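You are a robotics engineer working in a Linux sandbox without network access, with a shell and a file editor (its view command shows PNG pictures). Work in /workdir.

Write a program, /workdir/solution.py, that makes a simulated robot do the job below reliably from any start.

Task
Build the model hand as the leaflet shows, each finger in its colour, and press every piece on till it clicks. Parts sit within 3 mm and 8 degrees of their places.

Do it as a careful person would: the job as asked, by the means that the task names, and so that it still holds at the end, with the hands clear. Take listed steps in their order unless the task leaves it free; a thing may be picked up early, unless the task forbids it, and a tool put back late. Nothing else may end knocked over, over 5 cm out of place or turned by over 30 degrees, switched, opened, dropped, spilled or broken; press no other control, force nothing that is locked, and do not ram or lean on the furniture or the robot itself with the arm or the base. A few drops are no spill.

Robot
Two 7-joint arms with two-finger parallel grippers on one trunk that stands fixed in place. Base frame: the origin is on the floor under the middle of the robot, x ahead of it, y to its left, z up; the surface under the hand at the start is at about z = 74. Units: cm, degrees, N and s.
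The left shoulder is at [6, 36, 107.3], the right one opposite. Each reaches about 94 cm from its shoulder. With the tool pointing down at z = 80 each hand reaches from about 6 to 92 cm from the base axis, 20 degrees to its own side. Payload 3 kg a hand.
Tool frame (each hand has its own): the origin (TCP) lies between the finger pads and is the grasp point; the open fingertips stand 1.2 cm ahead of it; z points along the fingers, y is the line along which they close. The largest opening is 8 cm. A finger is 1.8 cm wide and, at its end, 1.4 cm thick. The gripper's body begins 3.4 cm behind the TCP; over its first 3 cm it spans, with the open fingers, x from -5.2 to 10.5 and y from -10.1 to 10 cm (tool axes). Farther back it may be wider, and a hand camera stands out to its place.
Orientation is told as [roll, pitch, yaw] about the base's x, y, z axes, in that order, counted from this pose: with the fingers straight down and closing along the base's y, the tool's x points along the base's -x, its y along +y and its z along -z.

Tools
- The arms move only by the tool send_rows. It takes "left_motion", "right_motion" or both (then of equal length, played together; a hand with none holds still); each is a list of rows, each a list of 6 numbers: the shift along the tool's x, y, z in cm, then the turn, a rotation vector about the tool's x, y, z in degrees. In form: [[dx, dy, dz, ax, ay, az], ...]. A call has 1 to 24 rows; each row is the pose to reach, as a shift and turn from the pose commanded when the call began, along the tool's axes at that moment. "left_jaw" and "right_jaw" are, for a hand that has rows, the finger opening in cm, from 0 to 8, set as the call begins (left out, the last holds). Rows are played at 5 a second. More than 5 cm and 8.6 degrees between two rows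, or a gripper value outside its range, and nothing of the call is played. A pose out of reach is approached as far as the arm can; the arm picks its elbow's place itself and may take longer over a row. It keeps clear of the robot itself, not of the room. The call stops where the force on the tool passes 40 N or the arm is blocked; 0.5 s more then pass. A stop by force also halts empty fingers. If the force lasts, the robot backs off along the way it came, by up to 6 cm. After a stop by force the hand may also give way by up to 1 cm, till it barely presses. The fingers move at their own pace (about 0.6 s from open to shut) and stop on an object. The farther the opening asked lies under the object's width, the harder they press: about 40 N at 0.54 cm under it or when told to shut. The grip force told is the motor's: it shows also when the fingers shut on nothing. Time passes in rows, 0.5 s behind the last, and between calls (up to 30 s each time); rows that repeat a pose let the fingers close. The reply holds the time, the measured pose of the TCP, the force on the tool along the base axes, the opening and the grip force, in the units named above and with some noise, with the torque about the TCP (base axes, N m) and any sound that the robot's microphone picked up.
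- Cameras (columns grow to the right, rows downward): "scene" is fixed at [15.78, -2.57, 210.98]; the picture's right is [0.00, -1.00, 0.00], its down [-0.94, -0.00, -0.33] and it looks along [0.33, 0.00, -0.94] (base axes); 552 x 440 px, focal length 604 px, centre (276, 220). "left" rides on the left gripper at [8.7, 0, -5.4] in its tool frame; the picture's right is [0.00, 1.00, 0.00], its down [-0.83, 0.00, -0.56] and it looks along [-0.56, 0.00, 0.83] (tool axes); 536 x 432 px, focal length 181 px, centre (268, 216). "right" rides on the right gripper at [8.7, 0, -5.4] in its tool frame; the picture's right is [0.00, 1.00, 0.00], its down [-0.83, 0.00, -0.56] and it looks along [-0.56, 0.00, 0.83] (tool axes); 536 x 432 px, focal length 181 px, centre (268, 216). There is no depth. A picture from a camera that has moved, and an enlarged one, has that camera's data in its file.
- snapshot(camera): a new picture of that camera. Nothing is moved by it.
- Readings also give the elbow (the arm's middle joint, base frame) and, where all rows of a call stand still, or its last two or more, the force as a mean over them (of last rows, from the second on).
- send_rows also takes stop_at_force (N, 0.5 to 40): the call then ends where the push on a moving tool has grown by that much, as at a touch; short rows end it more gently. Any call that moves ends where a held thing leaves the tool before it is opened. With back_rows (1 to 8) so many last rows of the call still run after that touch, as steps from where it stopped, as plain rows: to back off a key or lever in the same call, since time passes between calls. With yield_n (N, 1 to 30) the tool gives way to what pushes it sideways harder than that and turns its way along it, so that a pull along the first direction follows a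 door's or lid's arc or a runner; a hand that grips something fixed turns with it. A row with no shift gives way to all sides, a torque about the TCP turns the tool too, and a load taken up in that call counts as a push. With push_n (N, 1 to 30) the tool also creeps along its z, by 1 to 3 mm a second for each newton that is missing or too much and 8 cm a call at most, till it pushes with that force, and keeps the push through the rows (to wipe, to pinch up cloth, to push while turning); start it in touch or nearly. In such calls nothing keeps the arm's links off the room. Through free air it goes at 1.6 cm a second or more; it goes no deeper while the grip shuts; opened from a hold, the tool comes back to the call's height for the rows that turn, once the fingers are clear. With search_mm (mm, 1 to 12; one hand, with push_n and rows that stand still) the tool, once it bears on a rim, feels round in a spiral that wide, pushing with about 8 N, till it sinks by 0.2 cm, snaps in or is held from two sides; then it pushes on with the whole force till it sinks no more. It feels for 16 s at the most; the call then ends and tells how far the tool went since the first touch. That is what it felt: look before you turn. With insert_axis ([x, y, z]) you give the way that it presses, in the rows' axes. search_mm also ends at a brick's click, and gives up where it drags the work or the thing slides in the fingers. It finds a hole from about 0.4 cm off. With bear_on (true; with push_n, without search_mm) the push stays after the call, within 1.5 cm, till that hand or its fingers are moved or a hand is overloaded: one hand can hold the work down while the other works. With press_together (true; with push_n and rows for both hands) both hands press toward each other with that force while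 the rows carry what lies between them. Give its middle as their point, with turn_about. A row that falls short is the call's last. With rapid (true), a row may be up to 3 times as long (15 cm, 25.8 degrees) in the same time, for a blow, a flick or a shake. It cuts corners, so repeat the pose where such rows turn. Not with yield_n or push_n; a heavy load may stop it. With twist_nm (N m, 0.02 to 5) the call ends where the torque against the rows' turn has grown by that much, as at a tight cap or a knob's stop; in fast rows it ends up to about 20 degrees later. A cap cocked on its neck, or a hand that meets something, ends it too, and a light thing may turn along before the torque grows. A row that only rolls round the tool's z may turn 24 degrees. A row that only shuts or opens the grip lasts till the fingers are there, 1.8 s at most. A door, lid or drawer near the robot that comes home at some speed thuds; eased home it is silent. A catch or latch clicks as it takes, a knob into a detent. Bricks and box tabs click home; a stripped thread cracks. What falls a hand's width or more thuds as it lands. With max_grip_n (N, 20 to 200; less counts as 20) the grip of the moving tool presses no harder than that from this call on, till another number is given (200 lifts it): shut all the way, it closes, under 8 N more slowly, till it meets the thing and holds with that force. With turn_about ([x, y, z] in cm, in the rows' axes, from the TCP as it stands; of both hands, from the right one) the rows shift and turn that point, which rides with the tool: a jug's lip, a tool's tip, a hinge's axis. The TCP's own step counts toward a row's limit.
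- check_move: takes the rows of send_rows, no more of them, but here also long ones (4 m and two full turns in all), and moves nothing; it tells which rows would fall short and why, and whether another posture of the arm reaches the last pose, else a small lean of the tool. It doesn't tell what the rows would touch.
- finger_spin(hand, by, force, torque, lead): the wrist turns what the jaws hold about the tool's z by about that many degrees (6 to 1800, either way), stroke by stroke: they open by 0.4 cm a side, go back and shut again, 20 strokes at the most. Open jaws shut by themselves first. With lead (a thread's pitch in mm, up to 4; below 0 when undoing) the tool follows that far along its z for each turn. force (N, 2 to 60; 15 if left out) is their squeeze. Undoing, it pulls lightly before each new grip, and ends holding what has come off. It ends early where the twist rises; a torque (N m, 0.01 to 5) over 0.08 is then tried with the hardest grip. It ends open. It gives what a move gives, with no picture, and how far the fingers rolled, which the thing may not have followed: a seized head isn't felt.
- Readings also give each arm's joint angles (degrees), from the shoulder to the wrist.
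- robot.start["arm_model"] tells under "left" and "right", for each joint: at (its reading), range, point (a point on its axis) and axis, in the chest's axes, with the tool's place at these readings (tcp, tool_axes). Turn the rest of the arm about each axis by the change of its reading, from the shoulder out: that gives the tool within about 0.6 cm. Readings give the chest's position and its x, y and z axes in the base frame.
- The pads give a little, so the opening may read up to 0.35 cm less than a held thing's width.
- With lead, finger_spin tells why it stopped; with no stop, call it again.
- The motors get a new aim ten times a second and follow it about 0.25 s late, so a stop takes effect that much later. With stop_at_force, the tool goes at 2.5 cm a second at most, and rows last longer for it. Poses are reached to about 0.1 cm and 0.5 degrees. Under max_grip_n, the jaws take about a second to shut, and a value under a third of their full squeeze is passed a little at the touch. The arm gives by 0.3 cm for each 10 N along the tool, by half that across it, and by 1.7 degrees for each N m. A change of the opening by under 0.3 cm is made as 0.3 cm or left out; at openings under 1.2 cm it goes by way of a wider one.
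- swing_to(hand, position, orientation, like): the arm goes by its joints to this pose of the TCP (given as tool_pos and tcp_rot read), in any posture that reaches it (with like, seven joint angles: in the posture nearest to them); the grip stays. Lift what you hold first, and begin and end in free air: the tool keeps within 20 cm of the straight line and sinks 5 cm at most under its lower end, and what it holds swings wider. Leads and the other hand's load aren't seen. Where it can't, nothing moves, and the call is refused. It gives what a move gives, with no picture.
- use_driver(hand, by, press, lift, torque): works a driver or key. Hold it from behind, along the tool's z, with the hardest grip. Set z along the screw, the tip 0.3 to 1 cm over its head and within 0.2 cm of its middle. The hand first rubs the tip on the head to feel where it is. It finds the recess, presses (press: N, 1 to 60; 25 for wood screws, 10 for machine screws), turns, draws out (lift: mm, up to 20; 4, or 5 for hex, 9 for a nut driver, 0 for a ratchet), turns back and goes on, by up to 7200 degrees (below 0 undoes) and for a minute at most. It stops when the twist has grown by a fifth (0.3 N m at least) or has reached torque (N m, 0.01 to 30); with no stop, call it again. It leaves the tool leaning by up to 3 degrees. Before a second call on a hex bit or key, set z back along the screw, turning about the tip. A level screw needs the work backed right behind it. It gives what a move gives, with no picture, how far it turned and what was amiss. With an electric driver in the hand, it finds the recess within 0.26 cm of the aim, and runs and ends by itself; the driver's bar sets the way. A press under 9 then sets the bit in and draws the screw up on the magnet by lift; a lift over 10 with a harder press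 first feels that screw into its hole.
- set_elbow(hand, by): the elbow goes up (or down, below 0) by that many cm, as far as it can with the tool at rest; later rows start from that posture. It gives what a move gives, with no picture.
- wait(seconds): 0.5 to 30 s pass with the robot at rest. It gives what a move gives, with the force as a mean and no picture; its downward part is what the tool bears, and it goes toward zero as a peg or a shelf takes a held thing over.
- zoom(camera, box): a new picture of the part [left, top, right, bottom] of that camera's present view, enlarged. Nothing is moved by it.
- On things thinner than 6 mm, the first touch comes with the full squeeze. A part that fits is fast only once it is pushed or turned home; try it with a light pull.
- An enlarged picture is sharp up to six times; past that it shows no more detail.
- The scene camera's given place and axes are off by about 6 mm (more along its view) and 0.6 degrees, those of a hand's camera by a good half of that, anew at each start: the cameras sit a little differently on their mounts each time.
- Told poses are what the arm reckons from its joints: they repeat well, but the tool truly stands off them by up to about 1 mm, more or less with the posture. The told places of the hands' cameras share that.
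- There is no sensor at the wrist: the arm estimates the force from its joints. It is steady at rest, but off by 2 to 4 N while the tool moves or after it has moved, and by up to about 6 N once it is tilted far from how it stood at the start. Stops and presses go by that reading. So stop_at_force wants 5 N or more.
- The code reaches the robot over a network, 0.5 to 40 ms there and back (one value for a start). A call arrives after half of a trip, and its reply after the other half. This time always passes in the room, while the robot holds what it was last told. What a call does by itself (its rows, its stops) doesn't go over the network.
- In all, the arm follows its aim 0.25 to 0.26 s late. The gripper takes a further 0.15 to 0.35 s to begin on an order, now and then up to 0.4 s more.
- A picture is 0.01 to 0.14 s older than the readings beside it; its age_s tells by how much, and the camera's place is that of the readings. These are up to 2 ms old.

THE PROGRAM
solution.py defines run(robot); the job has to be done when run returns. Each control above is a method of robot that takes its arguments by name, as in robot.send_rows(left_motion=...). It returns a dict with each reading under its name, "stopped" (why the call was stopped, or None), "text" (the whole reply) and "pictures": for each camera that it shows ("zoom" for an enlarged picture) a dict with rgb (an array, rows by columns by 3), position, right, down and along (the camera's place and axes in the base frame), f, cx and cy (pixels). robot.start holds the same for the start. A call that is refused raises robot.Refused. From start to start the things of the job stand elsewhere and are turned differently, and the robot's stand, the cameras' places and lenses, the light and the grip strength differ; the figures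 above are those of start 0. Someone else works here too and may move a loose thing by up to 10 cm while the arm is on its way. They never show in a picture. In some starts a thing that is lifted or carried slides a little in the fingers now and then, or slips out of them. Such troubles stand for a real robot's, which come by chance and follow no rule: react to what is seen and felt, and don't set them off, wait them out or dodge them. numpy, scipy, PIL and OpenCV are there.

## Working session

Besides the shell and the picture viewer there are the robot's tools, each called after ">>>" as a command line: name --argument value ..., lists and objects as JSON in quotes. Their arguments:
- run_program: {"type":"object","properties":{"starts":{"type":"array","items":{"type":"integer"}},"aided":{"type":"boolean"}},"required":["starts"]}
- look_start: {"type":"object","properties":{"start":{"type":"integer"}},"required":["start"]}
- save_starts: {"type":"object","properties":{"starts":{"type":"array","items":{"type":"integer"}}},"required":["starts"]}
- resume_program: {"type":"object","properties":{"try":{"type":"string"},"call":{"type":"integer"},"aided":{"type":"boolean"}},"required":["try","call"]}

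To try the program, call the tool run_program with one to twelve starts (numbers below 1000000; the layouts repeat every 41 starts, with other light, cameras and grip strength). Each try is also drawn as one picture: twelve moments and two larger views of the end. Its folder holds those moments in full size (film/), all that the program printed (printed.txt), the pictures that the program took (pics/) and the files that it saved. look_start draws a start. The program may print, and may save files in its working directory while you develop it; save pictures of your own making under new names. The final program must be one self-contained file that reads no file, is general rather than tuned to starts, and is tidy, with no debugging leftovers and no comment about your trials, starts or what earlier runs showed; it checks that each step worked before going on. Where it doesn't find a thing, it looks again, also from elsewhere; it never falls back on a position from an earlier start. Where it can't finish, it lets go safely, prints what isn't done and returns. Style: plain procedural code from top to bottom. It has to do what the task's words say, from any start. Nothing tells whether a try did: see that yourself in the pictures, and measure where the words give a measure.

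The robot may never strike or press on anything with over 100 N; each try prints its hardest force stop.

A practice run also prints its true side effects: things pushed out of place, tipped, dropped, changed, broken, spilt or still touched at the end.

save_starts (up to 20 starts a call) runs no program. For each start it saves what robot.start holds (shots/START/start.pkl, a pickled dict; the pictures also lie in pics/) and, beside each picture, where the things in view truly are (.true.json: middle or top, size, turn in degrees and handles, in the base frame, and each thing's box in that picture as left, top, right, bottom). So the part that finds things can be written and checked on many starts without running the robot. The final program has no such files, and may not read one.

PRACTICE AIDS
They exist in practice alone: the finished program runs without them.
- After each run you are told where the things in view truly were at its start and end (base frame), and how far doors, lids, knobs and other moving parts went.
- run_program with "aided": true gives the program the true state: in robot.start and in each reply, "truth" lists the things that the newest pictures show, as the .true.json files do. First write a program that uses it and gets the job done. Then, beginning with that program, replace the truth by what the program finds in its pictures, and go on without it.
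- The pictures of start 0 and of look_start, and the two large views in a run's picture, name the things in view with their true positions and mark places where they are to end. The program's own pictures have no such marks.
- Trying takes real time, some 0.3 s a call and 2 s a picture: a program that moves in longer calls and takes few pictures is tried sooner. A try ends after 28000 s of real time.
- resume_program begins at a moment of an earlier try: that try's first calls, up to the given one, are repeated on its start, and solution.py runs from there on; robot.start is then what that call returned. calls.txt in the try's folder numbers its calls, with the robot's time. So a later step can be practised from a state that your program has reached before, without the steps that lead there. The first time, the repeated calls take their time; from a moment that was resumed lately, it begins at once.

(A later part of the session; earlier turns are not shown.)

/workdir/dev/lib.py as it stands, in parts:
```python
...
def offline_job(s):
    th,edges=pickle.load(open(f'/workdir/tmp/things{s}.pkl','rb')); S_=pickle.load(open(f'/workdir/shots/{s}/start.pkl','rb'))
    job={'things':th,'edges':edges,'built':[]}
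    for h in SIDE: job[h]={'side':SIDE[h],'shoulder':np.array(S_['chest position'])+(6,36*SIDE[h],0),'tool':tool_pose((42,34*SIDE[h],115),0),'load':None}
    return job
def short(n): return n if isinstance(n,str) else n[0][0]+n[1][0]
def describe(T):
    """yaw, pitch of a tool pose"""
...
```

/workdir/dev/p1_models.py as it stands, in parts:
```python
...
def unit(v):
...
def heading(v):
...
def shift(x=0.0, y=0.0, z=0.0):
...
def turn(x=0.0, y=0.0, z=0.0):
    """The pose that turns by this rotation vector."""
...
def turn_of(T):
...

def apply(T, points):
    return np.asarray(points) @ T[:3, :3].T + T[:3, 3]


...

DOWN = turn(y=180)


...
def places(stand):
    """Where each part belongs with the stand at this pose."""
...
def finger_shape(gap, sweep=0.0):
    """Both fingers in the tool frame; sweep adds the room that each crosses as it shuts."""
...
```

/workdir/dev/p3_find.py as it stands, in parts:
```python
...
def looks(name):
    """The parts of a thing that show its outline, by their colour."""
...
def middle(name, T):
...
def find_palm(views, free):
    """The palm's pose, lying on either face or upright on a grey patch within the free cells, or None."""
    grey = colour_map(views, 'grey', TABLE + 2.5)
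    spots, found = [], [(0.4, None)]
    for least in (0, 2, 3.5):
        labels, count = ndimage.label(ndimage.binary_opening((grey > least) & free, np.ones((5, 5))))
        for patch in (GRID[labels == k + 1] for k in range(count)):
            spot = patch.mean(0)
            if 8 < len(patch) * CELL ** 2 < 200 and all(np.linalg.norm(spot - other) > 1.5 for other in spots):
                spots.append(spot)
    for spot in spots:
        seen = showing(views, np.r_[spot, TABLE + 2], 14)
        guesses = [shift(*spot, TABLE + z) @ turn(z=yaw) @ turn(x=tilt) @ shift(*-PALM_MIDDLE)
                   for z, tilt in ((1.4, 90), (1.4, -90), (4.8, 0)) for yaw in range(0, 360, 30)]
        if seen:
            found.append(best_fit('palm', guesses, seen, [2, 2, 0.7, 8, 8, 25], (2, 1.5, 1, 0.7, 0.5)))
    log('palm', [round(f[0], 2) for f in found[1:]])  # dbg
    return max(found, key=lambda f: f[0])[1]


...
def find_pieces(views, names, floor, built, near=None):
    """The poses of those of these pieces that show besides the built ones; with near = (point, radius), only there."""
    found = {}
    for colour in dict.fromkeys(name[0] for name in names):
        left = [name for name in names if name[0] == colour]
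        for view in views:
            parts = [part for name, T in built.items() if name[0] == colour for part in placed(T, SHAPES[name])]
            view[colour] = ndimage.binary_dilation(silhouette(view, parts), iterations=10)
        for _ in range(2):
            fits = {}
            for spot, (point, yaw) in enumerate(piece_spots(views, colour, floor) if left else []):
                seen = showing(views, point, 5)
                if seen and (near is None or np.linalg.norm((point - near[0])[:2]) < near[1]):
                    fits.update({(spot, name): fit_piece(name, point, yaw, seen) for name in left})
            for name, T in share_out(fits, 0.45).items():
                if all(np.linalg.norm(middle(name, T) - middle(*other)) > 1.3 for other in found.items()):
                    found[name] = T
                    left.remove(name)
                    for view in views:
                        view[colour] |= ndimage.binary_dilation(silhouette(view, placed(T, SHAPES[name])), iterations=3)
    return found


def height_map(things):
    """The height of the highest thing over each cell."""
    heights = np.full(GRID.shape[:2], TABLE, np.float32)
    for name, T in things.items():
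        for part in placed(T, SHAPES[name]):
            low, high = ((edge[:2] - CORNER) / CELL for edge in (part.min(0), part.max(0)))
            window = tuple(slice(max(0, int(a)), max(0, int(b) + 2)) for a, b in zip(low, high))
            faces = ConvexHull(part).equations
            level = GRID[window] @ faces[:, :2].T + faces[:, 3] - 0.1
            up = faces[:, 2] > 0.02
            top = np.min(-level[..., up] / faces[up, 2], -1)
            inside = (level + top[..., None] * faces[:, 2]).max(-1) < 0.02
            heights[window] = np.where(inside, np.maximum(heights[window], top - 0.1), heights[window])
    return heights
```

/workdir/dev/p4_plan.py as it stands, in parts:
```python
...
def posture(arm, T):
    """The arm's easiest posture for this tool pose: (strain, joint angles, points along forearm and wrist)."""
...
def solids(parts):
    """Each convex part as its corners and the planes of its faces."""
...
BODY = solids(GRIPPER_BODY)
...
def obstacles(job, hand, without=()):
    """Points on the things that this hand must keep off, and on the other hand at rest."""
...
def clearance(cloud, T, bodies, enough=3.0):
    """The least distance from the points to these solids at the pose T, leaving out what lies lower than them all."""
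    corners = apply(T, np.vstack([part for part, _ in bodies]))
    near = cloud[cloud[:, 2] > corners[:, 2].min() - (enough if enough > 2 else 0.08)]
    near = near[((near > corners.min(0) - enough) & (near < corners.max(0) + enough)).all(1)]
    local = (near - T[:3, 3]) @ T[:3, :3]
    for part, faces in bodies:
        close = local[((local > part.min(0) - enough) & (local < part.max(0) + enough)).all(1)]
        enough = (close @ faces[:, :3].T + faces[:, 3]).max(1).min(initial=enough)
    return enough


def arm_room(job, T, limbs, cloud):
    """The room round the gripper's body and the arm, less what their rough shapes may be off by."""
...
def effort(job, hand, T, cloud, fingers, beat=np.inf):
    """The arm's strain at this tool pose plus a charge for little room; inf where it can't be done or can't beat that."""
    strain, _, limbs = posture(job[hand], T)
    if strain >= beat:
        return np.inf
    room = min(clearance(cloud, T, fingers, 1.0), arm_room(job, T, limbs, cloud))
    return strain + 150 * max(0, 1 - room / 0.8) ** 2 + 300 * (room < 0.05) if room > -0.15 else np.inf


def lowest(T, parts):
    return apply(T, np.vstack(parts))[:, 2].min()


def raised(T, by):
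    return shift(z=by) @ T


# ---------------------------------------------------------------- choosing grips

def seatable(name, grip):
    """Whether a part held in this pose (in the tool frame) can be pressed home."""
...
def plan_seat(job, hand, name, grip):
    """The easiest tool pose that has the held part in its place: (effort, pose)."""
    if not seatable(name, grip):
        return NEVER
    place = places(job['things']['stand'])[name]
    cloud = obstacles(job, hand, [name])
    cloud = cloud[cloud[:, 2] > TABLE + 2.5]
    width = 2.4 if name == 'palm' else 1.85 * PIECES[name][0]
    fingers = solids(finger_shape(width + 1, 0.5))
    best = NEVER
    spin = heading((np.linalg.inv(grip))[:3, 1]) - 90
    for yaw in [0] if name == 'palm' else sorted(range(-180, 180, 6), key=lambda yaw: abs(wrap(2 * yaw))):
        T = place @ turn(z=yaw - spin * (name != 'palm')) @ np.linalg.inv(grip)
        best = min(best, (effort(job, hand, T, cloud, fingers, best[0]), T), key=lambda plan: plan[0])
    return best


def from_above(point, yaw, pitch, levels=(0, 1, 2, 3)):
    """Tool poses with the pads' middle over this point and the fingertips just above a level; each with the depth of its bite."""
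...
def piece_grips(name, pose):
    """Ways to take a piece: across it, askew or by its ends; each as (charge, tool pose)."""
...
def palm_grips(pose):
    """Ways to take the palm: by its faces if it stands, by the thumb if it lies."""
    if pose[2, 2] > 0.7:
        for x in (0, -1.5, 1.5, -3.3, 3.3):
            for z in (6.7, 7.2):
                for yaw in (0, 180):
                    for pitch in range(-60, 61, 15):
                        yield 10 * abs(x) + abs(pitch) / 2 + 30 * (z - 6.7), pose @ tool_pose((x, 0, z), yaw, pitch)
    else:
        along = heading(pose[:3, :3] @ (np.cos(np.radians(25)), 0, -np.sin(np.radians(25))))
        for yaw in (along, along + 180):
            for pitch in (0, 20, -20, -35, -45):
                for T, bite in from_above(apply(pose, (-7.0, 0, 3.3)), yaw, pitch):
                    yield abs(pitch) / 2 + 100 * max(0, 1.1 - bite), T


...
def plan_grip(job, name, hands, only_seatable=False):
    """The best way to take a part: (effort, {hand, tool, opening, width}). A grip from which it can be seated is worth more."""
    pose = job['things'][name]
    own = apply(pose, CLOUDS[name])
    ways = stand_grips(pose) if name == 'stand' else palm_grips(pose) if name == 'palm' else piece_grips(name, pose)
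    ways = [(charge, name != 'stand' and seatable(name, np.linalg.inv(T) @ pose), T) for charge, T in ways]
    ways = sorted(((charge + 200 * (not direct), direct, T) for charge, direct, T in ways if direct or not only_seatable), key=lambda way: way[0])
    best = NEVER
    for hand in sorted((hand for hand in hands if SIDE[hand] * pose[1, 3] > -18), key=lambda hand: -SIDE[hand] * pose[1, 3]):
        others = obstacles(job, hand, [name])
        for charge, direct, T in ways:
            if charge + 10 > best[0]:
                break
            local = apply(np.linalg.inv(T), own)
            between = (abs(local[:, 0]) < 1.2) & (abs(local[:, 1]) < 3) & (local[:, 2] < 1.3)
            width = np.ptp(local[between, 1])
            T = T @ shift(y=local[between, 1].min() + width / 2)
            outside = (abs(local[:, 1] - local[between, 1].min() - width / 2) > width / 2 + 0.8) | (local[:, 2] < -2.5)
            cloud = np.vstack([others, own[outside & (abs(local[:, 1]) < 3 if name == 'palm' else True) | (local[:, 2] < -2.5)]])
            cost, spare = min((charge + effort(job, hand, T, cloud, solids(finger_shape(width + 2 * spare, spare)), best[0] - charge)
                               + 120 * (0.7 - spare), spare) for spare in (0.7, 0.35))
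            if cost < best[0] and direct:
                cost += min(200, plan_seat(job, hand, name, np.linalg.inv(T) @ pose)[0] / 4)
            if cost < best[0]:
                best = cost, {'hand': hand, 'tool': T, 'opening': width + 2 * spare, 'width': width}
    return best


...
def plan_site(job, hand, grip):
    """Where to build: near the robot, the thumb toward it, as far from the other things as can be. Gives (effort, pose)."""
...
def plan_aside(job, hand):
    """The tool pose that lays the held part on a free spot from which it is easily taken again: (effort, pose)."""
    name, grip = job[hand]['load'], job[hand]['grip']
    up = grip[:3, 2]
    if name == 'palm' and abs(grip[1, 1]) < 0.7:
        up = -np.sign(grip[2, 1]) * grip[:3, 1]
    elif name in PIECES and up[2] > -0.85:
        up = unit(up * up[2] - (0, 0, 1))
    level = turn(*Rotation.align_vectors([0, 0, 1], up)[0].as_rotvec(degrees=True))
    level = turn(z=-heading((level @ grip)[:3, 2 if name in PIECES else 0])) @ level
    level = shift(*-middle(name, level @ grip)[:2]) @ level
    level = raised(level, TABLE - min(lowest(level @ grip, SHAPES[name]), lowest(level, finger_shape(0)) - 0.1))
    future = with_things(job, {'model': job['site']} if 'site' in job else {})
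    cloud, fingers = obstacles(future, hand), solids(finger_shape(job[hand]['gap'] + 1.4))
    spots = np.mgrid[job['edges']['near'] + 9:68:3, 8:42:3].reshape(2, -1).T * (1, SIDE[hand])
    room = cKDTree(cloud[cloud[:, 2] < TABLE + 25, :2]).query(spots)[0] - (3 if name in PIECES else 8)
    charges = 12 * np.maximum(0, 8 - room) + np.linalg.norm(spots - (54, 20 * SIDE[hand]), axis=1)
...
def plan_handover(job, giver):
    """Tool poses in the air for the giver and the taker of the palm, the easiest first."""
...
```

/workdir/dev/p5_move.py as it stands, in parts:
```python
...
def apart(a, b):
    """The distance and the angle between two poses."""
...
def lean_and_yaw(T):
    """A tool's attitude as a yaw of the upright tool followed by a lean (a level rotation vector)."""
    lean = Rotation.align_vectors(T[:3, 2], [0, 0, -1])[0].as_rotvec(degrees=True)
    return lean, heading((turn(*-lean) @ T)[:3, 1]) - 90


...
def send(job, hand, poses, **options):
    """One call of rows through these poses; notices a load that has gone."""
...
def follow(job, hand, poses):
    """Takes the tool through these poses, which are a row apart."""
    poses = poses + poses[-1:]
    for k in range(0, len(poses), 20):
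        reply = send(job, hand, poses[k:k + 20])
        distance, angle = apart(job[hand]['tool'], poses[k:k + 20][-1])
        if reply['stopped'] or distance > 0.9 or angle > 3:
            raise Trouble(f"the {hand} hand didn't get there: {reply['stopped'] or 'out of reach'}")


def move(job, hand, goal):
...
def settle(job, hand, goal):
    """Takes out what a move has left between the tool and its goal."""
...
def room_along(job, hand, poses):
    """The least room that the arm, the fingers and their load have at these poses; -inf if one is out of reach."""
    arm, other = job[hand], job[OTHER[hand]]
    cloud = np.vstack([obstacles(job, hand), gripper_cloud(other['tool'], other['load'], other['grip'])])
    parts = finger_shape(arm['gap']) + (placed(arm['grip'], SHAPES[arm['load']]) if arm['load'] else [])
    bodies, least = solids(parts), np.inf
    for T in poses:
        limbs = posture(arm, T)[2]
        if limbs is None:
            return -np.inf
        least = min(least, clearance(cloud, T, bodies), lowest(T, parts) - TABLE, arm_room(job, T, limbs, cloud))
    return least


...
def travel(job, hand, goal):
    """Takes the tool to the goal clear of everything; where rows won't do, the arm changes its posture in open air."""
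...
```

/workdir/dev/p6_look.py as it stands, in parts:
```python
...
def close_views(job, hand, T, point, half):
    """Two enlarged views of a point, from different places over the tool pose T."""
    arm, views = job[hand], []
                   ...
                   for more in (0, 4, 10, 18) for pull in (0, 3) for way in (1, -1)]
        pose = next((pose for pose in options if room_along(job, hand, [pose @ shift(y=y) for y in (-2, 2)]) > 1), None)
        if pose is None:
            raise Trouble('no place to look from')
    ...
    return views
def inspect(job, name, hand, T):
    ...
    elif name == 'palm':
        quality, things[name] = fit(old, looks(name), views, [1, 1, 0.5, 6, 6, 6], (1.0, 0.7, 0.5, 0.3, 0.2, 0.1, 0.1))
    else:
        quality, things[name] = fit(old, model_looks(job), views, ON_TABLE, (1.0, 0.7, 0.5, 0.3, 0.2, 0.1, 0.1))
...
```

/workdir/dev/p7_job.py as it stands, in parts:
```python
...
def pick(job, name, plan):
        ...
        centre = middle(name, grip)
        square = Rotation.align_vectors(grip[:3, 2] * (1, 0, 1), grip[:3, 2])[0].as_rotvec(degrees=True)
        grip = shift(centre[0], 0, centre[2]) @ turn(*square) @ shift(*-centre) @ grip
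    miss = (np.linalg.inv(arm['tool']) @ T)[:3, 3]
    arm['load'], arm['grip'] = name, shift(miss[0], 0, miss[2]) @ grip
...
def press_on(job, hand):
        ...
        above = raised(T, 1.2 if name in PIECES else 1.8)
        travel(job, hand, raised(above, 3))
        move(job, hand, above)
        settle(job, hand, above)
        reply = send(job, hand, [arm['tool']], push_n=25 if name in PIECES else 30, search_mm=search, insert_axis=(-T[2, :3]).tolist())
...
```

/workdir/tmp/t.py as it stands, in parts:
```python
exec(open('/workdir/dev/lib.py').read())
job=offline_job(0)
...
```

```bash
                survey(job)
            if name not in job['things']:
                raise Trouble("it doesn't show on the table")
            if name == 'stand':
                place_stand(job)
            elif name not in job['built']:
                add_part(job, name)
            return True
        except (Trouble, job['robot'].Refused) as trouble:
            print(f'{label(name)}: {trouble}')
            log('TROUBLE', name, trouble)  # dbg
            stop_here(job)  # dbg
    return False


def run(robot):
    robot = recorder(robot)  # dbg
    job = {'robot': robot, 'things': {}, 'built': [], 'surveys': 0, 'sure': False, 'edges': {'left': 52}}
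    for hand, side in SIDE.items():
        first = robot.start['pictures'][hand]
        job[hand] = {'side': side, 'shoulder': np.add(robot.start['chest position'], (6, 36 * side, 0)), 'first': first,
                     'bias': tool_of(first)[:3, 3] - robot.start[hand + '_tool_pos'], 'load': None, 'grip': None} if 'first' else None
    note(job, robot.start)
    job = resumed(job)  # dbg
    steps = ['stand', 'palm', *PIECES]
    steps = steps_left(job, steps)  # dbg
    while steps and do_step(job, steps[0]):
        steps.pop(0)
        checkpoint(job, steps)  # dbg
    for action, hand in itertools.product((set_aside, rest), SIDE):
        try:
            action(job, hand)
        except (Trouble, robot.Refused) as trouble:
            print(f'{hand} hand: {trouble}')
    print('Not done: ' + ', '.join(map(label, steps)) if steps else 'The model hand is built.')
E
sed -i "s/ if 'first' else None$//" dev/p7_job.py
cat > dev/debug.py <<'E'
import os, pickle, time, traceback
np.set_printoptions(precision=2, suppress=True, linewidth=250)
DBG = {'calls': 0, 'time': 0.0, 'kept': 0, 'truth': {}, 'troubles': 0, 't0': time.time()}
exec(OPTIONS)

def fmt(a):
    if isinstance(a, (float, np.floating)): return '%.2f' % a
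    if isinstance(a, (list, tuple)): return '(' + ' '.join(map(fmt, a)) + ')'
    if isinstance(a, dict): return '{' + ' '.join(f'{k}:{fmt(v)}' for k, v in a.items()) + '}'
    return str(a).replace('\n', ' ')

def log(*a):
    with open('log.txt', 'a') as f: f.write('%d t%.0f r%.0f ' % (DBG['calls'], DBG['time'], time.time() - DBG['t0']) + ' '.join(map(fmt, a)) + '\n')

def extra(r): return [l for l in r['text'].split('\n') if not l.startswith(('left', 'right', 'time', 'chest'))]

def describe(T):
    yaw = heading(T[:3, 1]) - 90; f = apply(turn(z=yaw), (1, 0, 0))
    return int(round(wrap(yaw))), int(round(np.degrees(np.arctan2(T[:3, 2] @ f, -T[2, 2]))))

def tname(n):
    w = n.split(); return {'wrist': 'stand', 'printed': 'palm'}.get(w[0]) or (w[0], 'knuckle' if w[1] == 'knuckle' else 'tip' if w[2] == 'tip' else 'middle')

def show(job, only=None):
    out = []
    for n, T in job['things'].items():
        if only and n != only: continue
        c = apply(T, (0, 0, (PIECES[n][1] + (PEG if PIECES[n][2] else 0)) / 2) if n in PIECES else (-1.7, 0, 4.75) if n == 'palm' else (0, 0, 3.8))
        t = DBG['truth'].get(n)
        out.append((n if isinstance(n, str) else n[0][0] + n[1][0], c, round(heading(T[:3, 2]) + 90 if n in PIECES else heading(T[:3, 0])), round(np.degrees(np.arccos(min(1, T[2, 2]))))) + (('err', c - t['centre'], t['yaw'], t['tilt']) if t else ()))
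    return out

def keep(kind, views, *rest):
    DBG['kept'] += 1
    small = [{k: v[k] for k in ('tool', 'eye', 'axes', 'f', 'centre')} | {'rgb': cv2.imencode('.png', v['rgb'])[1], 'open': cv2.imencode('.png', v['open'].astype(np.uint8))[1],
             'table': (np.log(cv2.GaussianBlur(v['rgb'].astype(np.float32), (0, 0), 0.8)[9, 9] + 6) @ np.array([[1, 0], [-1, -1], [0, 1]]) - v['chroma'][9, 9]).astype(np.float32)} for v in views]
    pickle.dump((small, rest, dict(DBG['truth'])), open('k%03d_%s.pkl' % (DBG['calls'], kind), 'wb'))

class recorder:
    def __init__(self, robot): self.robot, self.start, self.Refused = robot, robot.start, robot.Refused
    def __getattr__(self, name):
        def go(**kw):
            try: r = getattr(self.robot, name)(**kw)
            except self.Refused as e: DBG['calls'] += 1; log('REFUSED', name, e); raise
            DBG['calls'] += 1; DBG['time'] = r.get('time', DBG['time'])
            for t in r.get('truth', []):
                try: DBG['truth'][tname(t['name'])] = t
                except Exception: pass
            return r
        return go

def checkpoint(job, steps):
    log('STEP', len(steps))
    pickle.dump(({k: v for k, v in job.items() if k != 'robot'}, list(steps), DBG['calls']), open('c%02d.pkl' % (16 - len(steps)), 'wb'))
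    if 16 - len(steps) >= LAST: steps.clear()

def resumed(job):
    if not RESUME: return job
    import base64, zlib
    old, DBG['steps'], DBG['calls'] = pickle.loads(zlib.decompress(base64.b64decode(RESUME)))
    old['robot'] = job['robot']; note(old, job['robot'].start); return old

def steps_left(job, steps): return DBG.get('steps', steps)

def stop_here(job):
    DBG['troubles'] += 1; log(traceback.format_exc()[-700:])
    if DBG['troubles'] >= PATIENCE: raise SystemExit('stopped at trouble')
E
cat > dev/build.py <<'E'
"""build.py final | build.py [LAST=n] [PATIENCE=n] [resume=path/to/cNN.pkl]"""
import glob,sys,re,pickle,zlib,base64
src=''.join(open(f).read() for f in sorted(glob.glob('/workdir/dev/p[0-9]_*.py')))
if sys.argv[1:]==['final']:
    src=''.join(l for l in src.splitlines(True) if not l.rstrip().endswith('# dbg'))
else:
    opt={'LAST':'16','PATIENCE':'99','RESUME':'None'}
    for a in sys.argv[1:]:
        k,v=a.split('=')
        if k=='resume':
            c=pickle.load(open(v,'rb'))
            for h in ('left','right'): c[0][h]['first']['rgb']=c[0][h]['first']['rgb']*0
            opt['RESUME']=repr(base64.b64encode(zlib.compress(pickle.dumps(c))).decode()); print('resume at call',c[2])
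        else: opt[k]=v
    dbg=open('/workdir/dev/debug.py').read().replace('exec(OPTIONS)','\n'.join(f'{k} = {v}' for k,v in opt.items()))
    src=src+'\n\n'+dbg
open('/workdir/solution.py','w').write(src); compile(src,'s','exec'); print(len(src.splitlines()),'lines')
E
python - <<'E'
import pickle
d=pickle.load(open('/workdir/shots/0/start.pkl','rb')); print(d.keys()); print({k:(v if k!='rgb' else v.shape) for k,v in d['pictures']['left'].items()})
E
tail -5 runs/010_start8/calls.txt; head -8 runs/010_start8/calls.txt | cut -c1-200; cat runs/010_start8/printed.txt | tail -12 | cut -c1-400
```

```text
dict_keys(['stopped', 'text', 'time', 'left_tool_pos', 'left_tcp_rot', 'left_wrist_force', 'left_ft_torque', 'left_finger_gap', 'left_gripper_force', 'left_joint angles', 'left_elbow', 'right_tool_pos', 'right_tcp_rot', 'right_wrist_force', 'right_ft_torque', 'right_finger_gap', 'right_gripper_force', 'right_joint angles', 'right_elbow', 'chest position', 'chest axes', 'pictures', 'arm_model'])
{'position': array([ 51.35,  19.54, 110.63]), 'right': array([0.0029, 1.    , 0.0027]), 'down': array([ 0.8274, -0.004 ,  0.5617]), 'along': array([ 5.617e-01,  5.000e-04, -8.274e-01]), 'f': 181.4, 'cx': 268.0, 'cy': 216.0, 'age_s': 0.047, 'rgb': (432, 536, 3)}
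59 102.9 s send_rows
60 104.0 s send_rows
61 105.3 s send_rows
62 105.3 s snapshot
63 109.7 s swing_to
1 1.3 s send_rows
2 3.2 s swing_to
3 4.5 s send_rows
4 5.6 s send_rows
5 7.3 s send_rows
6 10.9 s send_rows
7 13.9 s send_rows
8 14.9 s send_rows
goto left [ 71.03  29.99 107.64] -> [71.05, 30.03, 107.68] [0.0, 44.9, -85.9] None [] 2.57
swing left [ 46.5   0.3 112.6] [ 35. -17.   4. 144. -43.  12.  53.] -> [34.6, -16.9, 3.9, 143.7, -42.0, 12.5, 51.6] [46.54, 0.31, 112.66] None 80.6 6.1
goto left [46.54  0.29 98.65] -> [46.61, 0.18, 98.68] [0.5, -45.2, -25.3] None [] 2.47
goto left [46.54  0.29 95.85] -> [46.57, 0.33, 95.84] [-0.2, -45.0, -24.7] None [] 2.35
green fi_c [208, 221, 328, 317] 810.3 268.0 -20.7 1.6391167640686035
['the left tool went since the first touch: [-0.01, 0.05, -0.01]'] None [0.03356548 0.08270478 0.52159974] [-0.7, 0.2, 8.7] 101.0
green fi_d [208, 221, 328, 317] 810.3 268.0 -20.7 1.1401913166046143
jaw 3 3.05 0.1 []
goto left [43.97  1.48 97.48] -> [43.85, 1.38, 97.22] [0.4, -44.8, -24.3] None [] 0.68
goto left [ 43.97   1.48 112.48] -> [43.98, 1.58, 112.5] [-0.3, -44.8, -25.1] None [] 1.06
green finger tip {'name': 'green finger tip', 'centre': [47.3, -0.1, 94.8], 'size': [1.7, 1.6, 2.4], 'yaw': 61.0, 'tilt': 3, 'foot_top_z': [93.5, 96.0]}
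swing left [ 45  35 110] [  3. -29.  -1. 143.  -1.  66.   2.] -> [2.4, -29.2, -0.8, 143.5, -0.5, 65.7, 2.0] [44.96, 34.99, 109.97] None 109.7 3.6
```

```bash
cd /workdir; python - <<'E'
def rep(f,a,b):
    s=open(f).read(); assert a in s,(f,a); open(f,'w').write(s.replace(a,b))
f='dev/p4_plan.py'
rep(f,'''    """The least distance from the points to these solids at the pose T, leaving out what lies lower than them all."""
    corners = apply(T, np.vstack([part for part, _ in bodies]))
    near = cloud[cloud[:, 2] > corners[:, 2].min() - (enough if enough > 2 else 0.08)]
''','''    """The least distance from the points to these solids at the pose T."""
    corners = apply(T, np.vstack([part for part, _ in bodies]))
    near = cloud[cloud[:, 2] > corners[:, 2].min() - enough]
''')
rep(f,'''    room = min(clearance(cloud, T, fingers, 1.0), arm_room(job, T, limbs, cloud))
''','''    tips = lowest(T, [part for part, _ in fingers])
    room = min(clearance(cloud[cloud[:, 2] > tips - 0.08], T, fingers, 1.0), arm_room(job, T, limbs, cloud))
''')
rep(f,"finger_shape(width + 1, 0.5)","finger_shape(width + 1.3, 0.65)")
rep(f,'''            width = np.ptp(local[between, 1])
            T = T @ shift(y=local[between, 1].min() + width / 2)
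            outside = (abs(local[:, 1] - local[between, 1].min() - width / 2) > width / 2 + 0.8) | (local[:, 2] < -2.5)
            cloud = np.vstack([others, own[outside & (abs(local[:, 1]) < 3 if name == 'palm' else True) | (local[:, 2] < -2.5)]])
''','''            width = np.ptp(local[between, 1])
            centre = local[between, 1].min() + width / 2
            T = T @ shift(y=centre)
            if clearance(own, T, BODY) < 0.4:
                continue
            cloud = np.vstack([others, own[abs(local[:, 1] - centre) > width / 2 + 0.4]])
''')
f='dev/p5_move.py'
rep(f,'''    poses = poses + poses[-1:]
    for k in range(0, len(poses), 20):
        reply = send(job, hand, poses[k:k + 20])
        distance, angle = apart(job[hand]['tool'], poses[k:k + 20][-1])
''','''    for k in range(0, len(poses), 23):
        stretch = poses[k:k + 23]
        reply = send(job, hand, stretch + stretch[-1:])
        distance, angle = apart(job[hand]['tool'], stretch[-1])
''')
rep(f,'''have at these poses; -inf if one is out of reach."""''','''have at these poses."""''')
rep(f,'''        if limbs is None:
            return -np.inf
''','''        limbs = apply(T, [(0, 0, -22)]) if limbs is None else limbs
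''')
rep('dev/p6_look.py','''        pose = next((pose for pose in options if room_along(job, hand, [pose @ shift(y=y) for y in (-2, 2)]) > 1), None)
''','''        pose = next((pose for pose in options if posture(arm, pose)[0] < posture(arm, T)[0] + 40
                     and room_along(job, hand, [pose @ shift(y=y) for y in (-2, 2)]) > 1), None)
''')
rep('dev/p7_job.py','''        travel(job, hand, raised(above, 3))
        move(job, hand, above)
''','''        travel(job, hand, raised(above, 5))
        settle(job, hand, raised(above, 5))
        move(job, hand, above)
''')
rep('dev/lib.py',"'load':None}","'load':None,'grip':None,'gap':1.7}")
E
cat > tmp/pl.py <<'E'
exec(open('/workdir/dev/lib.py').read())
for s in map(int,sys.argv[1:]):
    job=offline_job(s); t=time.time(); th=job['things']
    c,p=plan_grip(job,'stand',SIDE); cs,site=plan_site(job,p['hand'],np.linalg.inv(p['tool'])@th['stand'])
    out='%d stand %d%s site %d %s %.1fs'%(s,c,p['hand'][0],cs,site[:2,3],time.time()-t); job['site']=site; th['stand']=site
    t=time.time(); c,p=plan_grip(job,'palm',SIDE); out+=' palm %.0f %s'%(c,p and (p['hand'][0],describe(p['tool']),round(p['width'],1)))
    if p:
        G=np.linalg.inv(p['tool'])@th['palm']
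        if abs(G[1,1])<0.7:
            job[p['hand']].update(load='palm',grip=G); th.pop('palm'); H=plan_handover(job,p['hand']); job[p['hand']]['load']=None
            out+=' H%d'%len(H)
            if H: out+=' %s %d %d'%(H[0][0][:3,3].round(),posture(job[p['hand']],H[0][0])[0],posture(job[OTHER[p['hand']]],H[0][1])[0])
    out+=' %.1fs\n  '%(time.time()-t); P=places(site); th['palm']=P['palm']
    for n in PIECES:
        if n in th:
            t=time.time(); c,p=plan_grip(job,n,SIDE); out+=' %s%.0f'%(short(n),c)
            if p:
                G=np.linalg.inv(p['tool'])@th[n]; out+=p['hand'][0]
                if plan_seat(job,p['hand'],n,G)[1] is None:
                    th.pop(n); job[p['hand']].update(load=n,grip=G); ca,T=plan_aside(job,p['hand']); job[p['hand']]['load']=None; out+='>%.0f'%ca
            if time.time()-t>2: out+='(%.0fs)'%(time.time()-t)
        th[n]=P[n]
    print(out)
E
python tmp/pl.py 0 1 3 5 7 8 > tmp/o1.txt 2>&1 & python tmp/pl.py 12 14 18 24 30 31 > tmp/o2.txt 2>&1; wait; cat tmp/o1.txt tmp/o2.txt
```

```text
Still running in the background as job /tmp/bash_jobs.1000/e2bdd1769e5c (pid 3180).
```

```bash
cd /workdir; cat tmp/o1.txt tmp/o2.txt; top -bn1 | head -12
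```

```text
top - 12:46:37 up  2:07,  0 users,  load average: 2.01, 1.80, 1.15
Tasks: 83 total, 3 running, 80 sleep, 0 d-sleep, 0 stopped, 0 zombie
%Cpu(s):100.0 us,  0.0 sy,  0.0 ni,  0.0 id,  0.0 wa,  0.0 hi,  0.0 si,  0.0 st 
MiB Mem :   3984.7 total,   3520.3 free,    439.5 used,    244.3 buff/cache     
MiB Swap:      0.0 total,      0.0 free,      0.0 used.   3545.2 avail Mem 

  PID USER      PR  NI    VIRT    RES    SHR S  %CPU  %MEM     TIME+ COMMAND
 3184 agent     20   0  506112 109744  53692 R  98.8   2.7   9:42.88 python3.13
 3185 agent     20   0  506072 109848  53836 R  98.8   2.7   9:46.76 python3.13
  439 root      20   0   22348  16644   5556 S   4.9   0.4   0:32.94 python3.13
    1 root      10 -10   65328  13380  10036 S   0.0   0.3   0:16.04 process_a+
    2 root      20   0       0      0      0 S   0.0   0.0   0:00.00 kthreadd
```

```bash
cd /workdir; kill -- -$(cat /tmp/bash_jobs.1000/e2bdd1769e5c/pid); cat > tmp/t.py <<'E'
exec(open('/workdir/dev/lib.py').read())
import cProfile,pstats
job=offline_job(0); th=job['things']; th['stand']=shift(46,0,74)
pr=cProfile.Profile(); pr.enable()
for n in list(PIECES)[:4]:
    t=time.time(); c,p=plan_grip(job,n,SIDE); print(n,c,time.time()-t,flush=True)
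pr.disable(); pstats.Stats(pr).sort_stats('cumtime').print_stats(12)
E
timeout 200 python tmp/t.py | cut -c1-140
```

```text
('red', 'knuckle') 5.244274162588361 0.06783366203308105
('red', 'tip') 299.41964604279957 0.6484019756317139
('orange', 'knuckle') 64.18341844140959 0.30187273025512695
('yellow', 'knuckle') 16.713610767227664 0.11415529251098633
         730797 function calls (730095 primitive calls) in 1.132 seconds

   Ordered by: cumulative time
   List reduced from 141 to 12 due to restriction <12>

   ncalls  tottime  percall  cumtime  percall filename:lineno(function)
        4    0.008    0.002    1.132    0.283 sol:793(plan_grip)
      792    0.039    0.000    0.842    0.001 sol:700(effort)
 1405/703    0.001    0.000    0.719    0.001 {built-in method builtins.min}
      558    0.002    0.000    0.718    0.001 sol:814(<genexpr>)
      792    0.211    0.000    0.445    0.001 sol:605(posture)
      714    0.193    0.000    0.349    0.000 sol:678(clearance)
        7    0.002    0.000    0.258    0.037 sol:729(plan_seat)
      264    0.020    0.000    0.222    0.001 sol:690(arm_room)
    31328    0.203    0.000    0.203    0.000 {method 'reduce' of 'numpy.ufunc' objects}
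     3492    0.002    0.000    0.121    0.000 {method 'all' of 'numpy.ndarray' objects}
      379    0.048    0.000    0.109    0.000 sol:652(solids)
```

```bash
cd /workdir; cat > tmp/t.py <<'E'
import faulthandler; faulthandler.dump_traceback_later(40,exit=True)
import sys; sys.argv=['x','0']
exec(open('/workdir/tmp/pl.py').read().replace("        th[n]=P[n]","        th[n]=P[n]; print(out[-60:],flush=True)"))
E
timeout 100 python tmp/t.py 2>&1 | cut -c1-140 | tail -22
```

```text
stand 203r site 8 [48. -2.] 0.1s palm inf None 0.0s
   rk16l
Timeout (0:00:40)!
Thread 0x00007fb16eab8780 (most recent call first):
  File "sol", line 629 in posture
  File "sol", line 702 in effort
  File "sol", line 742 in plan_seat
  File "sol", line 817 in plan_grip
  File "sol", line 868 in plan_aside
  File "<string>", line 20 in <module>
  File "/workdir/tmp/t.py", line 3 in <module>
```

```bash
cd /workdir; cat > tmp/ed.py <<'E'
def rep(f,a,b):
    f='/workdir/dev/'+[x for x in __import__('os').listdir('/workdir/dev') if x.startswith(f)][0]
    s=open(f).read(); assert s.count(a)==1,(f,s.count(a),a); open(f,'w').write(s.replace(a,b))
def cut(f,a,b,new):
    """replace from the start of a up to the start of b"""
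    f='/workdir/dev/'+[x for x in __import__('os').listdir('/workdir/dev') if x.startswith(f)][0]
    s=open(f).read(); i=s.index(a); j=s.index(b,i+1) if b else len(s); open(f,'w').write(s[:i]+new+s[j:])
E
python - <<'E'
exec(open('/workdir/tmp/ed.py').read())
rep('p4','''            if cost < best[0] and direct:
                cost += min(200, plan_seat(job, hand, name, np.linalg.inv(T) @ pose)[0] / 4)
''','')
rep('p4','''    ways = [(charge, name != 'stand' and seatable(name, np.linalg.inv(T) @ pose), T) for charge, T in ways]
    ways = sorted(((charge + 200 * (not direct), direct, T) for charge, direct, T in ways if direct or not only_seatable), key=lambda way: way[0])
''','''    ways = [(charge, name == 'stand' or seatable(name, np.linalg.inv(T) @ pose), T) for charge, T in ways]
    ways = sorted(((charge + 200 * (not direct), T) for charge, direct, T in ways if direct or not only_seatable), key=lambda way: way[0])
''')
rep('p4',"for charge, direct, T in ways:\n            if charge + 10","for charge, T in ways:\n            if charge + 10")
E
sed -i 's/    print(out)/    print(out,flush=True)/' tmp/pl.py
timeout 250 python tmp/pl.py 0 1 3 5 7 8 > tmp/o1.txt 2>&1 & timeout 250 python tmp/pl.py 12 14 18 24 30 31 > tmp/o2.txt 2>&1; wait; cat tmp/o1.txt tmp/o2.txt
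```

```text
0 stand 3r site 8 [48. -2.] 0.1s palm inf None 0.0s
   rk4l rt299r>76 ok63r yk15r gk25r bk221r>27 om9r ym298l>63 gm416l>inf bm19r ot286l>62 yt13r gt19l bt24l
1 stand 4l site 7 [48.  0.] 0.1s palm 702 ('r', (-22, 0), np.float64(2.3)) H40 [62. -6. 99.] 6 7 0.9s
   rk304l>88 rt21r ok66l yk154l gk141r bk465r>53 om12r ym103l gm59l bm482r>43(2s) ot26l yt223r>57 gt222l>54 bt23l
3 stand 3r site 38 [39.  0.] 0.1s palm 364 ('r', (62, 0), np.float64(2.3)) H40 [ 44.   2. 102.] 9 8 1.0s
   rk20l rt310l>19 ok232l>28 yk233r>45 gk17l bk80r om28r ym16l gm26l ot30l yt21r gt27r bt27l
5 stand 2r site 24 [43.  0.] 0.1s palm inf None 0.0s
   rk20r rt271r>542(2s) ok14l yk124r gk7r bk363r>inf om16r ym9r gm4r bm224l>20 ot100r yt9r gt236r>33 bt364l>18
7 stand 1r site 35 [39.  0.] 0.1s palm 705 ('r', (164, 0), np.float64(2.4)) H40 [62. -6. 99.] 5 7 0.9s
   rk107l rt52l ok33l yk25r gk28r bk26l om56r ym197l gm224r>44 bm14r ot321l>28 yt15r gt69l bt228l>28
8 stand 3r site 18 [48. -4.] 0.1s palm 3 ('r', (-90, -1), np.float64(2.4)) 0.0s
   rk11l rt4l ok193l yk16r gk11r bk262r>43 om63r ym302l>19 gm223l>20 bm134l ot8r yt222r>30 gt25l bt6l
12 stand 3r site 15 [48.  0.] 0.1s palm inf None 0.0s
   rk22l rt266l>29 ok6r yk224l>32 gk23r bk17r om9r ym45l gm114l bm27r ot15l yt23r gt27l bt45l
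14 stand 2r site 28 [42.  0.] 0.1s palm inf None 0.0s
   rk12l rt107l ok6l yk194r gk307r>16 om302r>16 ym298r>17 gm8r bminf ot7r ytinf gt14l bt265l>18
18 stand 1r site 5 [48.  0.] 0.1s palm 3 ('r', (-89, 0), np.float64(2.4)) 0.0s
   rk4l rt301l>51 ok13l yk40r gk13r bk24r om255r>23 ym299l>29 gm35l bm263r>27 ot354l>inf yt109r gt20l bt167l
24 stand 2l site 65 [39. -6.] 0.1s palm inf None 0.1s
   rk283l>50 rt303l>48 ok228l>52 ykinf gk11r bk314r>65 om232l ym16l gm316l>29 bm47r ot24r yt31l gt33l bt340l>27
30 stand 3r site 95 [ 39. -10.] 0.1s palm 1 ('r', (55, -10), np.float64(2.4)) 0.0s
   rk20l rt21l ok302l>31 yk74l gk75r bk405r>50(3s) om12r ym18l gm88l bm10r ot14l ytinf gt37l bt6l
31 stand 8r site 53 [39. -2.] 0.1s palm inf None 0.1s
   rk14l rt26l ok14l yk828l>28 gk223r>76 bk13r om16r ym347l>31 gm225l>29 bm62r ot238l>28 yt19r gt7r bt24r
```

```bash
cd /workdir; cat > tmp/dg.py <<'E'
exec(open('/workdir/dev/lib.py').read())
def why(job,name,hands=SIDE,top=8):
    pose=job['things'][name]; own=apply(pose,CLOUDS[name]); print(name,middle(name,pose),'axis',round(heading(pose[:3,2])),'tilt',round(np.degrees(np.arccos(pose[2,2]))))
    ways=list(palm_grips(pose) if name=='palm' else piece_grips(name,pose)); R=[]
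    for hand in hands:
        others=obstacles(job,hand,[name])
        for charge,T in ways:
            st,_,limbs=posture(job[hand],T)
            if limbs is None: continue
            local=apply(np.linalg.inv(T),own); bw=(abs(local[:,0])<1.2)&(abs(local[:,1])<3)&(local[:,2]<1.3); w=np.ptp(local[bw,1]); c=local[bw,1].min()+w/2; T=T@shift(y=c)
            F=finger_shape(w+0.7,0.35); tips=lowest(T,F); o=own[abs(local[:,1]-c)>w/2+0.4]
            r=[clearance(others[others[:,2]>tips-0.08],T,solids(F),1),clearance(o[o[:,2]>tips-0.08],T,solids(F),1),clearance(own,T,BODY)-0.3,clearance(others,T,BODY)-0.4,arm_room(job,T,limbs,others)]
            R.append((min(r),hand[0],describe(T),round(charge),round(st),round(w,1),np.array(r)))
    print(' ',len(ways),'ways',len(R),'reachable')
    for r in sorted(R,key=lambda r:-r[0])[:top]: print('  ',*r[1:])
E
cat > tmp/t.py <<'E'
exec(open('/workdir/tmp/dg.py').read())
for s,site,names in ((14,(42,0),['palm',('blue','middle'),('yellow','tip')]),(1,(48,0),['palm']),(24,(39,-6),['palm',('yellow','knuckle')]),(30,(39,-10),[('yellow','tip')]),(31,(39,-2),[('yellow','knuckle')])):
    job=offline_job(s); job['things']['stand']=shift(*site,74)
    for n in names:
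        if n!='palm': job['things']['model']=job['things']['stand']; job['things'].pop('palm',0)
        print(s,end=' '); why(job,n,top=3)
E
timeout 300 python tmp/t.py
```

```text
14 palm [ 53.68 -33.38  75.03] axis -19 tilt 95
  0 ways 0 reachable
14 ('blue', 'middle') [ 91.45 -21.5   75.31] axis 59 tilt 94
  240 ways 20 reachable
   r (164, -35) 165 59 3.0 [ 0.19  1.    2.69 -0.29 -0.29]
   r (-151, -35) 130 127 2.3 [ 1.    1.    1.99 -0.3  -0.3 ]
   r (164, -35) 130 85 3.0 [ 0.12  1.    2.41 -0.57 -0.57]
14 ('yellow', 'tip') [ 78.21 -44.64  74.51] axis -50 tilt 104
  0 ways 0 reachable
1 palm [ 80.81 -31.53  75.31] axis 43 tilt 92
  10 ways 6 reachable
   r (-22, 0) 0 20 2.3 [1.   0.02 1.89 2.6  2.6 ]
   r (158, 0) 0 20 2.3 [1.   0.02 1.89 2.6  2.6 ]
   r (-22, 20) 10 5 4.1 [ 1.   -0.77  0.25  1.84  1.84]
24 palm [65.82 -6.91 75.48] axis 177 tilt 90
  10 ways 18 reachable
   l (112, -45) 38 16 4.1 [ 1.   -0.35  2.16  0.5   0.5 ]
   r (112, -45) 38 11 4.1 [ 1.   -0.35  2.16  0.5   0.5 ]
   l (112, -35) 33 11 4.1 [ 1.   -0.37  2.22  0.99  0.99]
24 ('yellow', 'knuckle') [ 86.95 -16.74  74.5 ] axis -122 tilt 90
  0 ways 0 reachable
30 ('yellow', 'tip') [ 50.09 -29.09  74.52] axis 173 tilt 93
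  0 ways 0 reachable
31 ('yellow', 'knuckle') [78.26 -0.34 74.94] axis 87 tilt 89
  240 ways 156 reachable
   l (-18, 20) 165 4 5.0 [-0.03  1.    2.47  0.28  0.28]
   r (-18, 20) 165 6 5.0 [-0.03  1.    2.47  0.28  0.28]
   l (162, -45) 165 13 5.0 [-0.09  1.    2.19  0.23  0.23]
```

```bash
cd /workdir; python - <<'E'
exec(open('/workdir/tmp/ed.py').read())
cut('p4',"            if clearance(own, T, BODY) < 0.4:","            if cost < best[0]:\n                best = cost, {","""            beside = own[abs(local[:, 1] - centre) > width / 2 + 0.4]
            for spare in (0.7, 0.35) if clearance(own, T, BODY) > 0.4 else ():
                fingers = solids(finger_shape(width + 2 * spare, spare))
                cost = charge + 120 * (0.7 - spare) + effort(job, hand, T, others, fingers, best[0] - charge)
""")
rep('p4',"""            if cost < best[0]:
                best = cost, {'hand'""","""                if cost < best[0] and clearance(beside, T, fingers) > 0.08:
                    best = cost, {'hand'""")
rep('p4',"""            for pitch in (0, 20, -20, -35, -45):
                for T, bite in from_above(apply(pose, (-7.0, 0, 3.3)), yaw, pitch):
                    yield abs(pitch) / 2 + 100 * max(0, 1.1 - bite), T
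""","""            for pitch, out in itertools.product((0, 20, -20, -35, -45), (0, 0.35)):
                for T, bite in from_above(apply(pose, (-7.25 - out, 0, 3.4)), yaw, pitch):
                    yield abs(pitch) / 2 + 60 * out + 100 * max(0, 1.1 - bite), T
""")
rep('p3','''def height_map(things):''','''def grounded(name, T):
    """A part's measured pose, laid flat on the table or a board where it nearly is so, and never below the table."""
    centre = middle(name, T)
    half, up = (1.2, T[:3, 1] * np.sign(T[2, 1])) if name == 'palm' else (PIECES[name][0], unit((0, 0, 1) - T[2, 2] * T[:3, 2] + 1e-9))
    over = centre[2] - half - TABLE
    if up[2] > np.cos(np.radians(6)) and (over < 0.2 or abs(over - 1) < 0.2):
        return shift(*centre[:2], TABLE + half + (over > 0.5)) @ turning(up, (0, 0, 1)) @ shift(*-centre) @ T
    return raised(T, max(0, TABLE - lowest(T, SHAPES[name])))


def height_map(things):''')
cut('p4',"def lowest(T, parts):","# ---------------------------------------------------------------- choosing grips","")
rep('p1','''DOWN = turn(y=180)
''','''def lowest(T, parts):
    return apply(T, np.vstack(parts))[:, 2].min()


def raised(T, by):
    return shift(z=by) @ T


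DOWN = turn(y=180)
''')
rep('p1','''def apply(T, points):''','''def turning(a, b):
    """The smallest turn that takes the direction a to b."""
    return turn(*Rotation.align_vectors(b, a)[0].as_rotvec(degrees=True))


def apply(T, points):''')
rep('p4',"turn(*Rotation.align_vectors([0, 0, 1], up)[0].as_rotvec(degrees=True))","turning(up, (0, 0, 1))")
rep('p5',"Rotation.align_vectors(T[:3, 2], [0, 0, -1])[0].as_rotvec(degrees=True)","turn_of(turning((0, 0, -1), T[:3, 2]))")
rep('p7',"""        square = Rotation.align_vectors(grip[:3, 2] * (1, 0, 1), grip[:3, 2])[0].as_rotvec(degrees=True)
        grip = shift(centre[0], 0, centre[2]) @ turn(*square) @ shift(*-centre) @ grip
""","""        grip = shift(centre[0], 0, centre[2]) @ turning(grip[:3, 2], grip[:3, 2] * (1, 0, 1)) @ shift(*-centre) @ grip
""")
rep('p3',"found[name] = T\n","found[name] = grounded(name, T)\n")
rep('p3',"    return max(found, key=lambda f: f[0])[1]\n","    pose = max(found, key=lambda f: f[0])[1]\n    return None if pose is None else grounded('palm', pose)\n")
rep('p6',"""        quality, things[name] = fit(old, looks(name), views, [1, 1, 0.5, 6, 6, 6], (1.0, 0.7, 0.5, 0.3, 0.2, 0.1, 0.1))
""","""        quality, seen = fit(old, looks(name), views, [1, 1, 0.5, 6, 6, 6], (1.0, 0.7, 0.5, 0.3, 0.2, 0.1, 0.1))
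        things[name] = grounded(name, seen)
""")
s=open('/workdir/dev/lib.py').read()
s=s.replace("    job={'things':th,","    th={n:grounded(n,T) if n in PIECES or n=='palm' else T for n,T in th.items()}\n    job={'things':th,")
open('/workdir/dev/lib.py','w').write(s)
E
timeout 250 python tmp/pl.py 0 1 3 5 7 8 > tmp/o1.txt 2>&1 & timeout 250 python tmp/pl.py 12 14 18 24 30 31 > tmp/o2.txt 2>&1; wait; cat tmp/o1.txt tmp/o2.txt; python dev/build.py PATIENCE=1
```

```text
0 stand 3r site 8 [48. -2.] 0.1s palm inf None 0.0s
   rk4l rt299r>83 ok63r yk15r gk25r bk221r>27 om9r ym298l>63 gm416l>inf bm14r ot286l>62 yt13r gt19l bt24l
1 stand 4l site 7 [48.  0.] 0.1s palm 229 ('r', (158, 0), np.float64(2.3)) H40 [62. -6. 99.] 6 7 1.1s
   rk304l>89 rt21r ok66l yk154l gk141r bk465r>54 om12r ym102l gm59l bm482r>41(3s) ot10l yt223r>58 gt222l>63 bt23l
3 stand 3r site 38 [39.  0.] 0.1s palm 203 ('r', (62, 0), np.float64(2.3)) H40 [ 53.   1. 102.] 6 11 1.0s
   rk24l rt310l>18 ok232l>28 yk223r>49 gk17l bk80r om24r ym13l gm26l ot30l yt17r gt26r bt21l
5 stand 2r site 24 [43.  0.] 0.1s palm inf None 0.0s
   rk20r rt271r>542(2s) ok14l yk124r gk7r bk10r om16r ym9r gm4r bm224l>20 ot100r yt9r gt236r>33 bt364l>18
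7 stand 1r site 35 [39.  0.] 0.1s palm 237 ('r', (164, 0), np.float64(2.3)) H40 [62. -6. 99.] 6 7 1.0s
   rk105l rt52l ok24l yk25r gk19r bk26l om56r ym197l gm224r>44 bm14r ot321l>27 yt15r gt62l bt228l>28
8 stand 3r site 18 [48. -4.] 0.1s palm 3 ('r', (-90, -1), np.float64(2.4)) 0.0s
   rk11l rt4l ok209r yk16r gk11r bk262r>44 om63r ym302l>18 gm223l>20 bm134l ot8r yt222r>30 gt25l bt6l
12 stand 3r site 15 [48.  0.] 0.1s palm inf None 0.1s
   rk22l rt266l>28 ok6r yk224l>32 gk21r bk4r om9r ym45l gm114l bm27r ot15l yt23r gt27l bt45l
14 stand 2r site 28 [42.  0.] 0.1s palm 220 ('r', (96, 20), np.float64(2.3)) H40 [62. -6. 99.] 5 7 1.0s
   rk12l rt107l ok6l yk194r gk307r>16 om302r>16 ym298r>16 gm8r bminf ot7r yt225r>18 gt14l bt265l>18
18 stand 1r site 5 [48.  0.] 0.1s palm 3 ('r', (-89, 0), np.float64(2.4)) 0.0s
   rk4l rt301l>59 ok13l yk40r gk13r bk19r om255r>23 ym299l>29 gm30l bm259r>26 ot354l>inf yt106r gt20l bt167l
24 stand 2l site 65 [39. -6.] 0.1s palm 209 ('r', (-68, 0), np.float64(2.3)) H40 [ 51. -16.  98.] 4 9 1.0s
   rk283l>50 rt304l>inf ok221l>51 yk117r gk8r bk308r>66 om305r>65 ym7l gm305l>29 bm32r ot9r yt15l gt30l bt332l>27
30 stand 3r site 95 [ 39. -10.] 0.1s palm 1 ('r', (55, -10), np.float64(2.4)) 0.0s
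   rk20l rt21l ok302l>31 yk74l gk75r bk405r>47(3s) om12r ym18l gm88l bm10r ot14l yt34r gt37l bt6l
31 stand 8r site 53 [39. -2.] 0.1s palm 709 ('r', (63, 0), np.float64(2.3)) H40 [ 51.   3. 101.] 6 9 1.1s
   rk14l rt26l ok14l yk839l>27 gk223r>75 bk13r om16r ym349l>32 gm225l>29 bm62r ot238l>28 yt19r gt7r bt22r
1577 lines
```

>>> run_program --starts '[8]' --aided true

```text
start 8: the program crashed; ended at 5 s after 9 calls; force stops 0; side effects: none; picture: runs/015_start8/film.png
truly, at the start (base frame, cm): wrist stand middle [62.7, -4.0, 77.8], turned 2.0 degrees; printed palm middle [73.1, -26.7, 79.3], turned -90.0 degrees; red knuckle joint middle [54.6, 20.6, 75.0], turned 81.0 degrees; red finger tip middle [55.3, 27.4, 74.9], turned 108.0 degrees; orange knuckle joint middle [66.8, 9.1, 75.8], turned -111.0 degrees; orange finger joint middle [50.0, -20.2, 75.8], turned -13.0 degrees; orange finger tip middle [37.3, 12.1, 74.8], turned 147.0 degrees; yellow knuckle joint middle [69.1, -38.5, 74.9], turned -61.0 degrees; yellow finger joint middle [77.1, 22.3, 74.9], turned -23.0 degrees; yellow finger tip middle [83.5, -28.6, 74.8], turned -14.0 degrees; green knuckle joint middle [66.7, -14.2, 74.9], turned 75.0 degrees; green finger joint middle [77.0, 11.9, 74.9], turned 109.0 degrees; green finger tip middle [71.0, 30.4, 74.8], turned 4.0 degrees; blue knuckle joint middle [85.3, -19.3, 74.9], turned 172.0 degrees; blue finger joint middle [54.8, 8.6, 74.8], turned -58.0 degrees; blue finger tip middle [66.3, 20.6, 75.6], turned 132.0 degrees
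truly, at the end (base frame, cm): wrist stand middle [62.7, -4.0, 77.8], turned 2.0 degrees; printed palm middle [73.1, -26.7, 79.3], turned -90.0 degrees; red knuckle joint middle [54.6, 20.6, 75.0], turned 81.0 degrees; red finger tip middle [55.3, 27.4, 74.9], turned 108.0 degrees; orange knuckle joint middle [66.8, 9.1, 75.8], turned -111.0 degrees; orange finger joint middle [50.0, -20.2, 75.8], turned -13.0 degrees; orange finger tip middle [37.3, 12.1, 74.8], turned 147.0 degrees; yellow knuckle joint middle [69.1, -38.5, 74.9], turned -61.0 degrees; yellow finger joint middle [77.1, 22.3, 74.9], turned -23.0 degrees; yellow finger tip middle [83.5, -28.6, 74.8], turned -14.0 degrees; green knuckle joint middle [66.7, -14.2, 74.9], turned 75.0 degrees; green finger joint middle [77.0, 11.9, 74.9], turned 109.0 degrees; green finger tip middle [71.0, 30.4, 74.8], turned 4.0 degrees; blue knuckle joint middle [85.3, -19.3, 74.9], turned 172.0 degrees; blue finger joint middle [54.8, 8.6, 74.8], turned -58.0 degrees; blue finger tip middle [66.3, 20.6, 75.6], turned 132.0 degrees
stand: out of reach for the left hand
stopped at trouble
```

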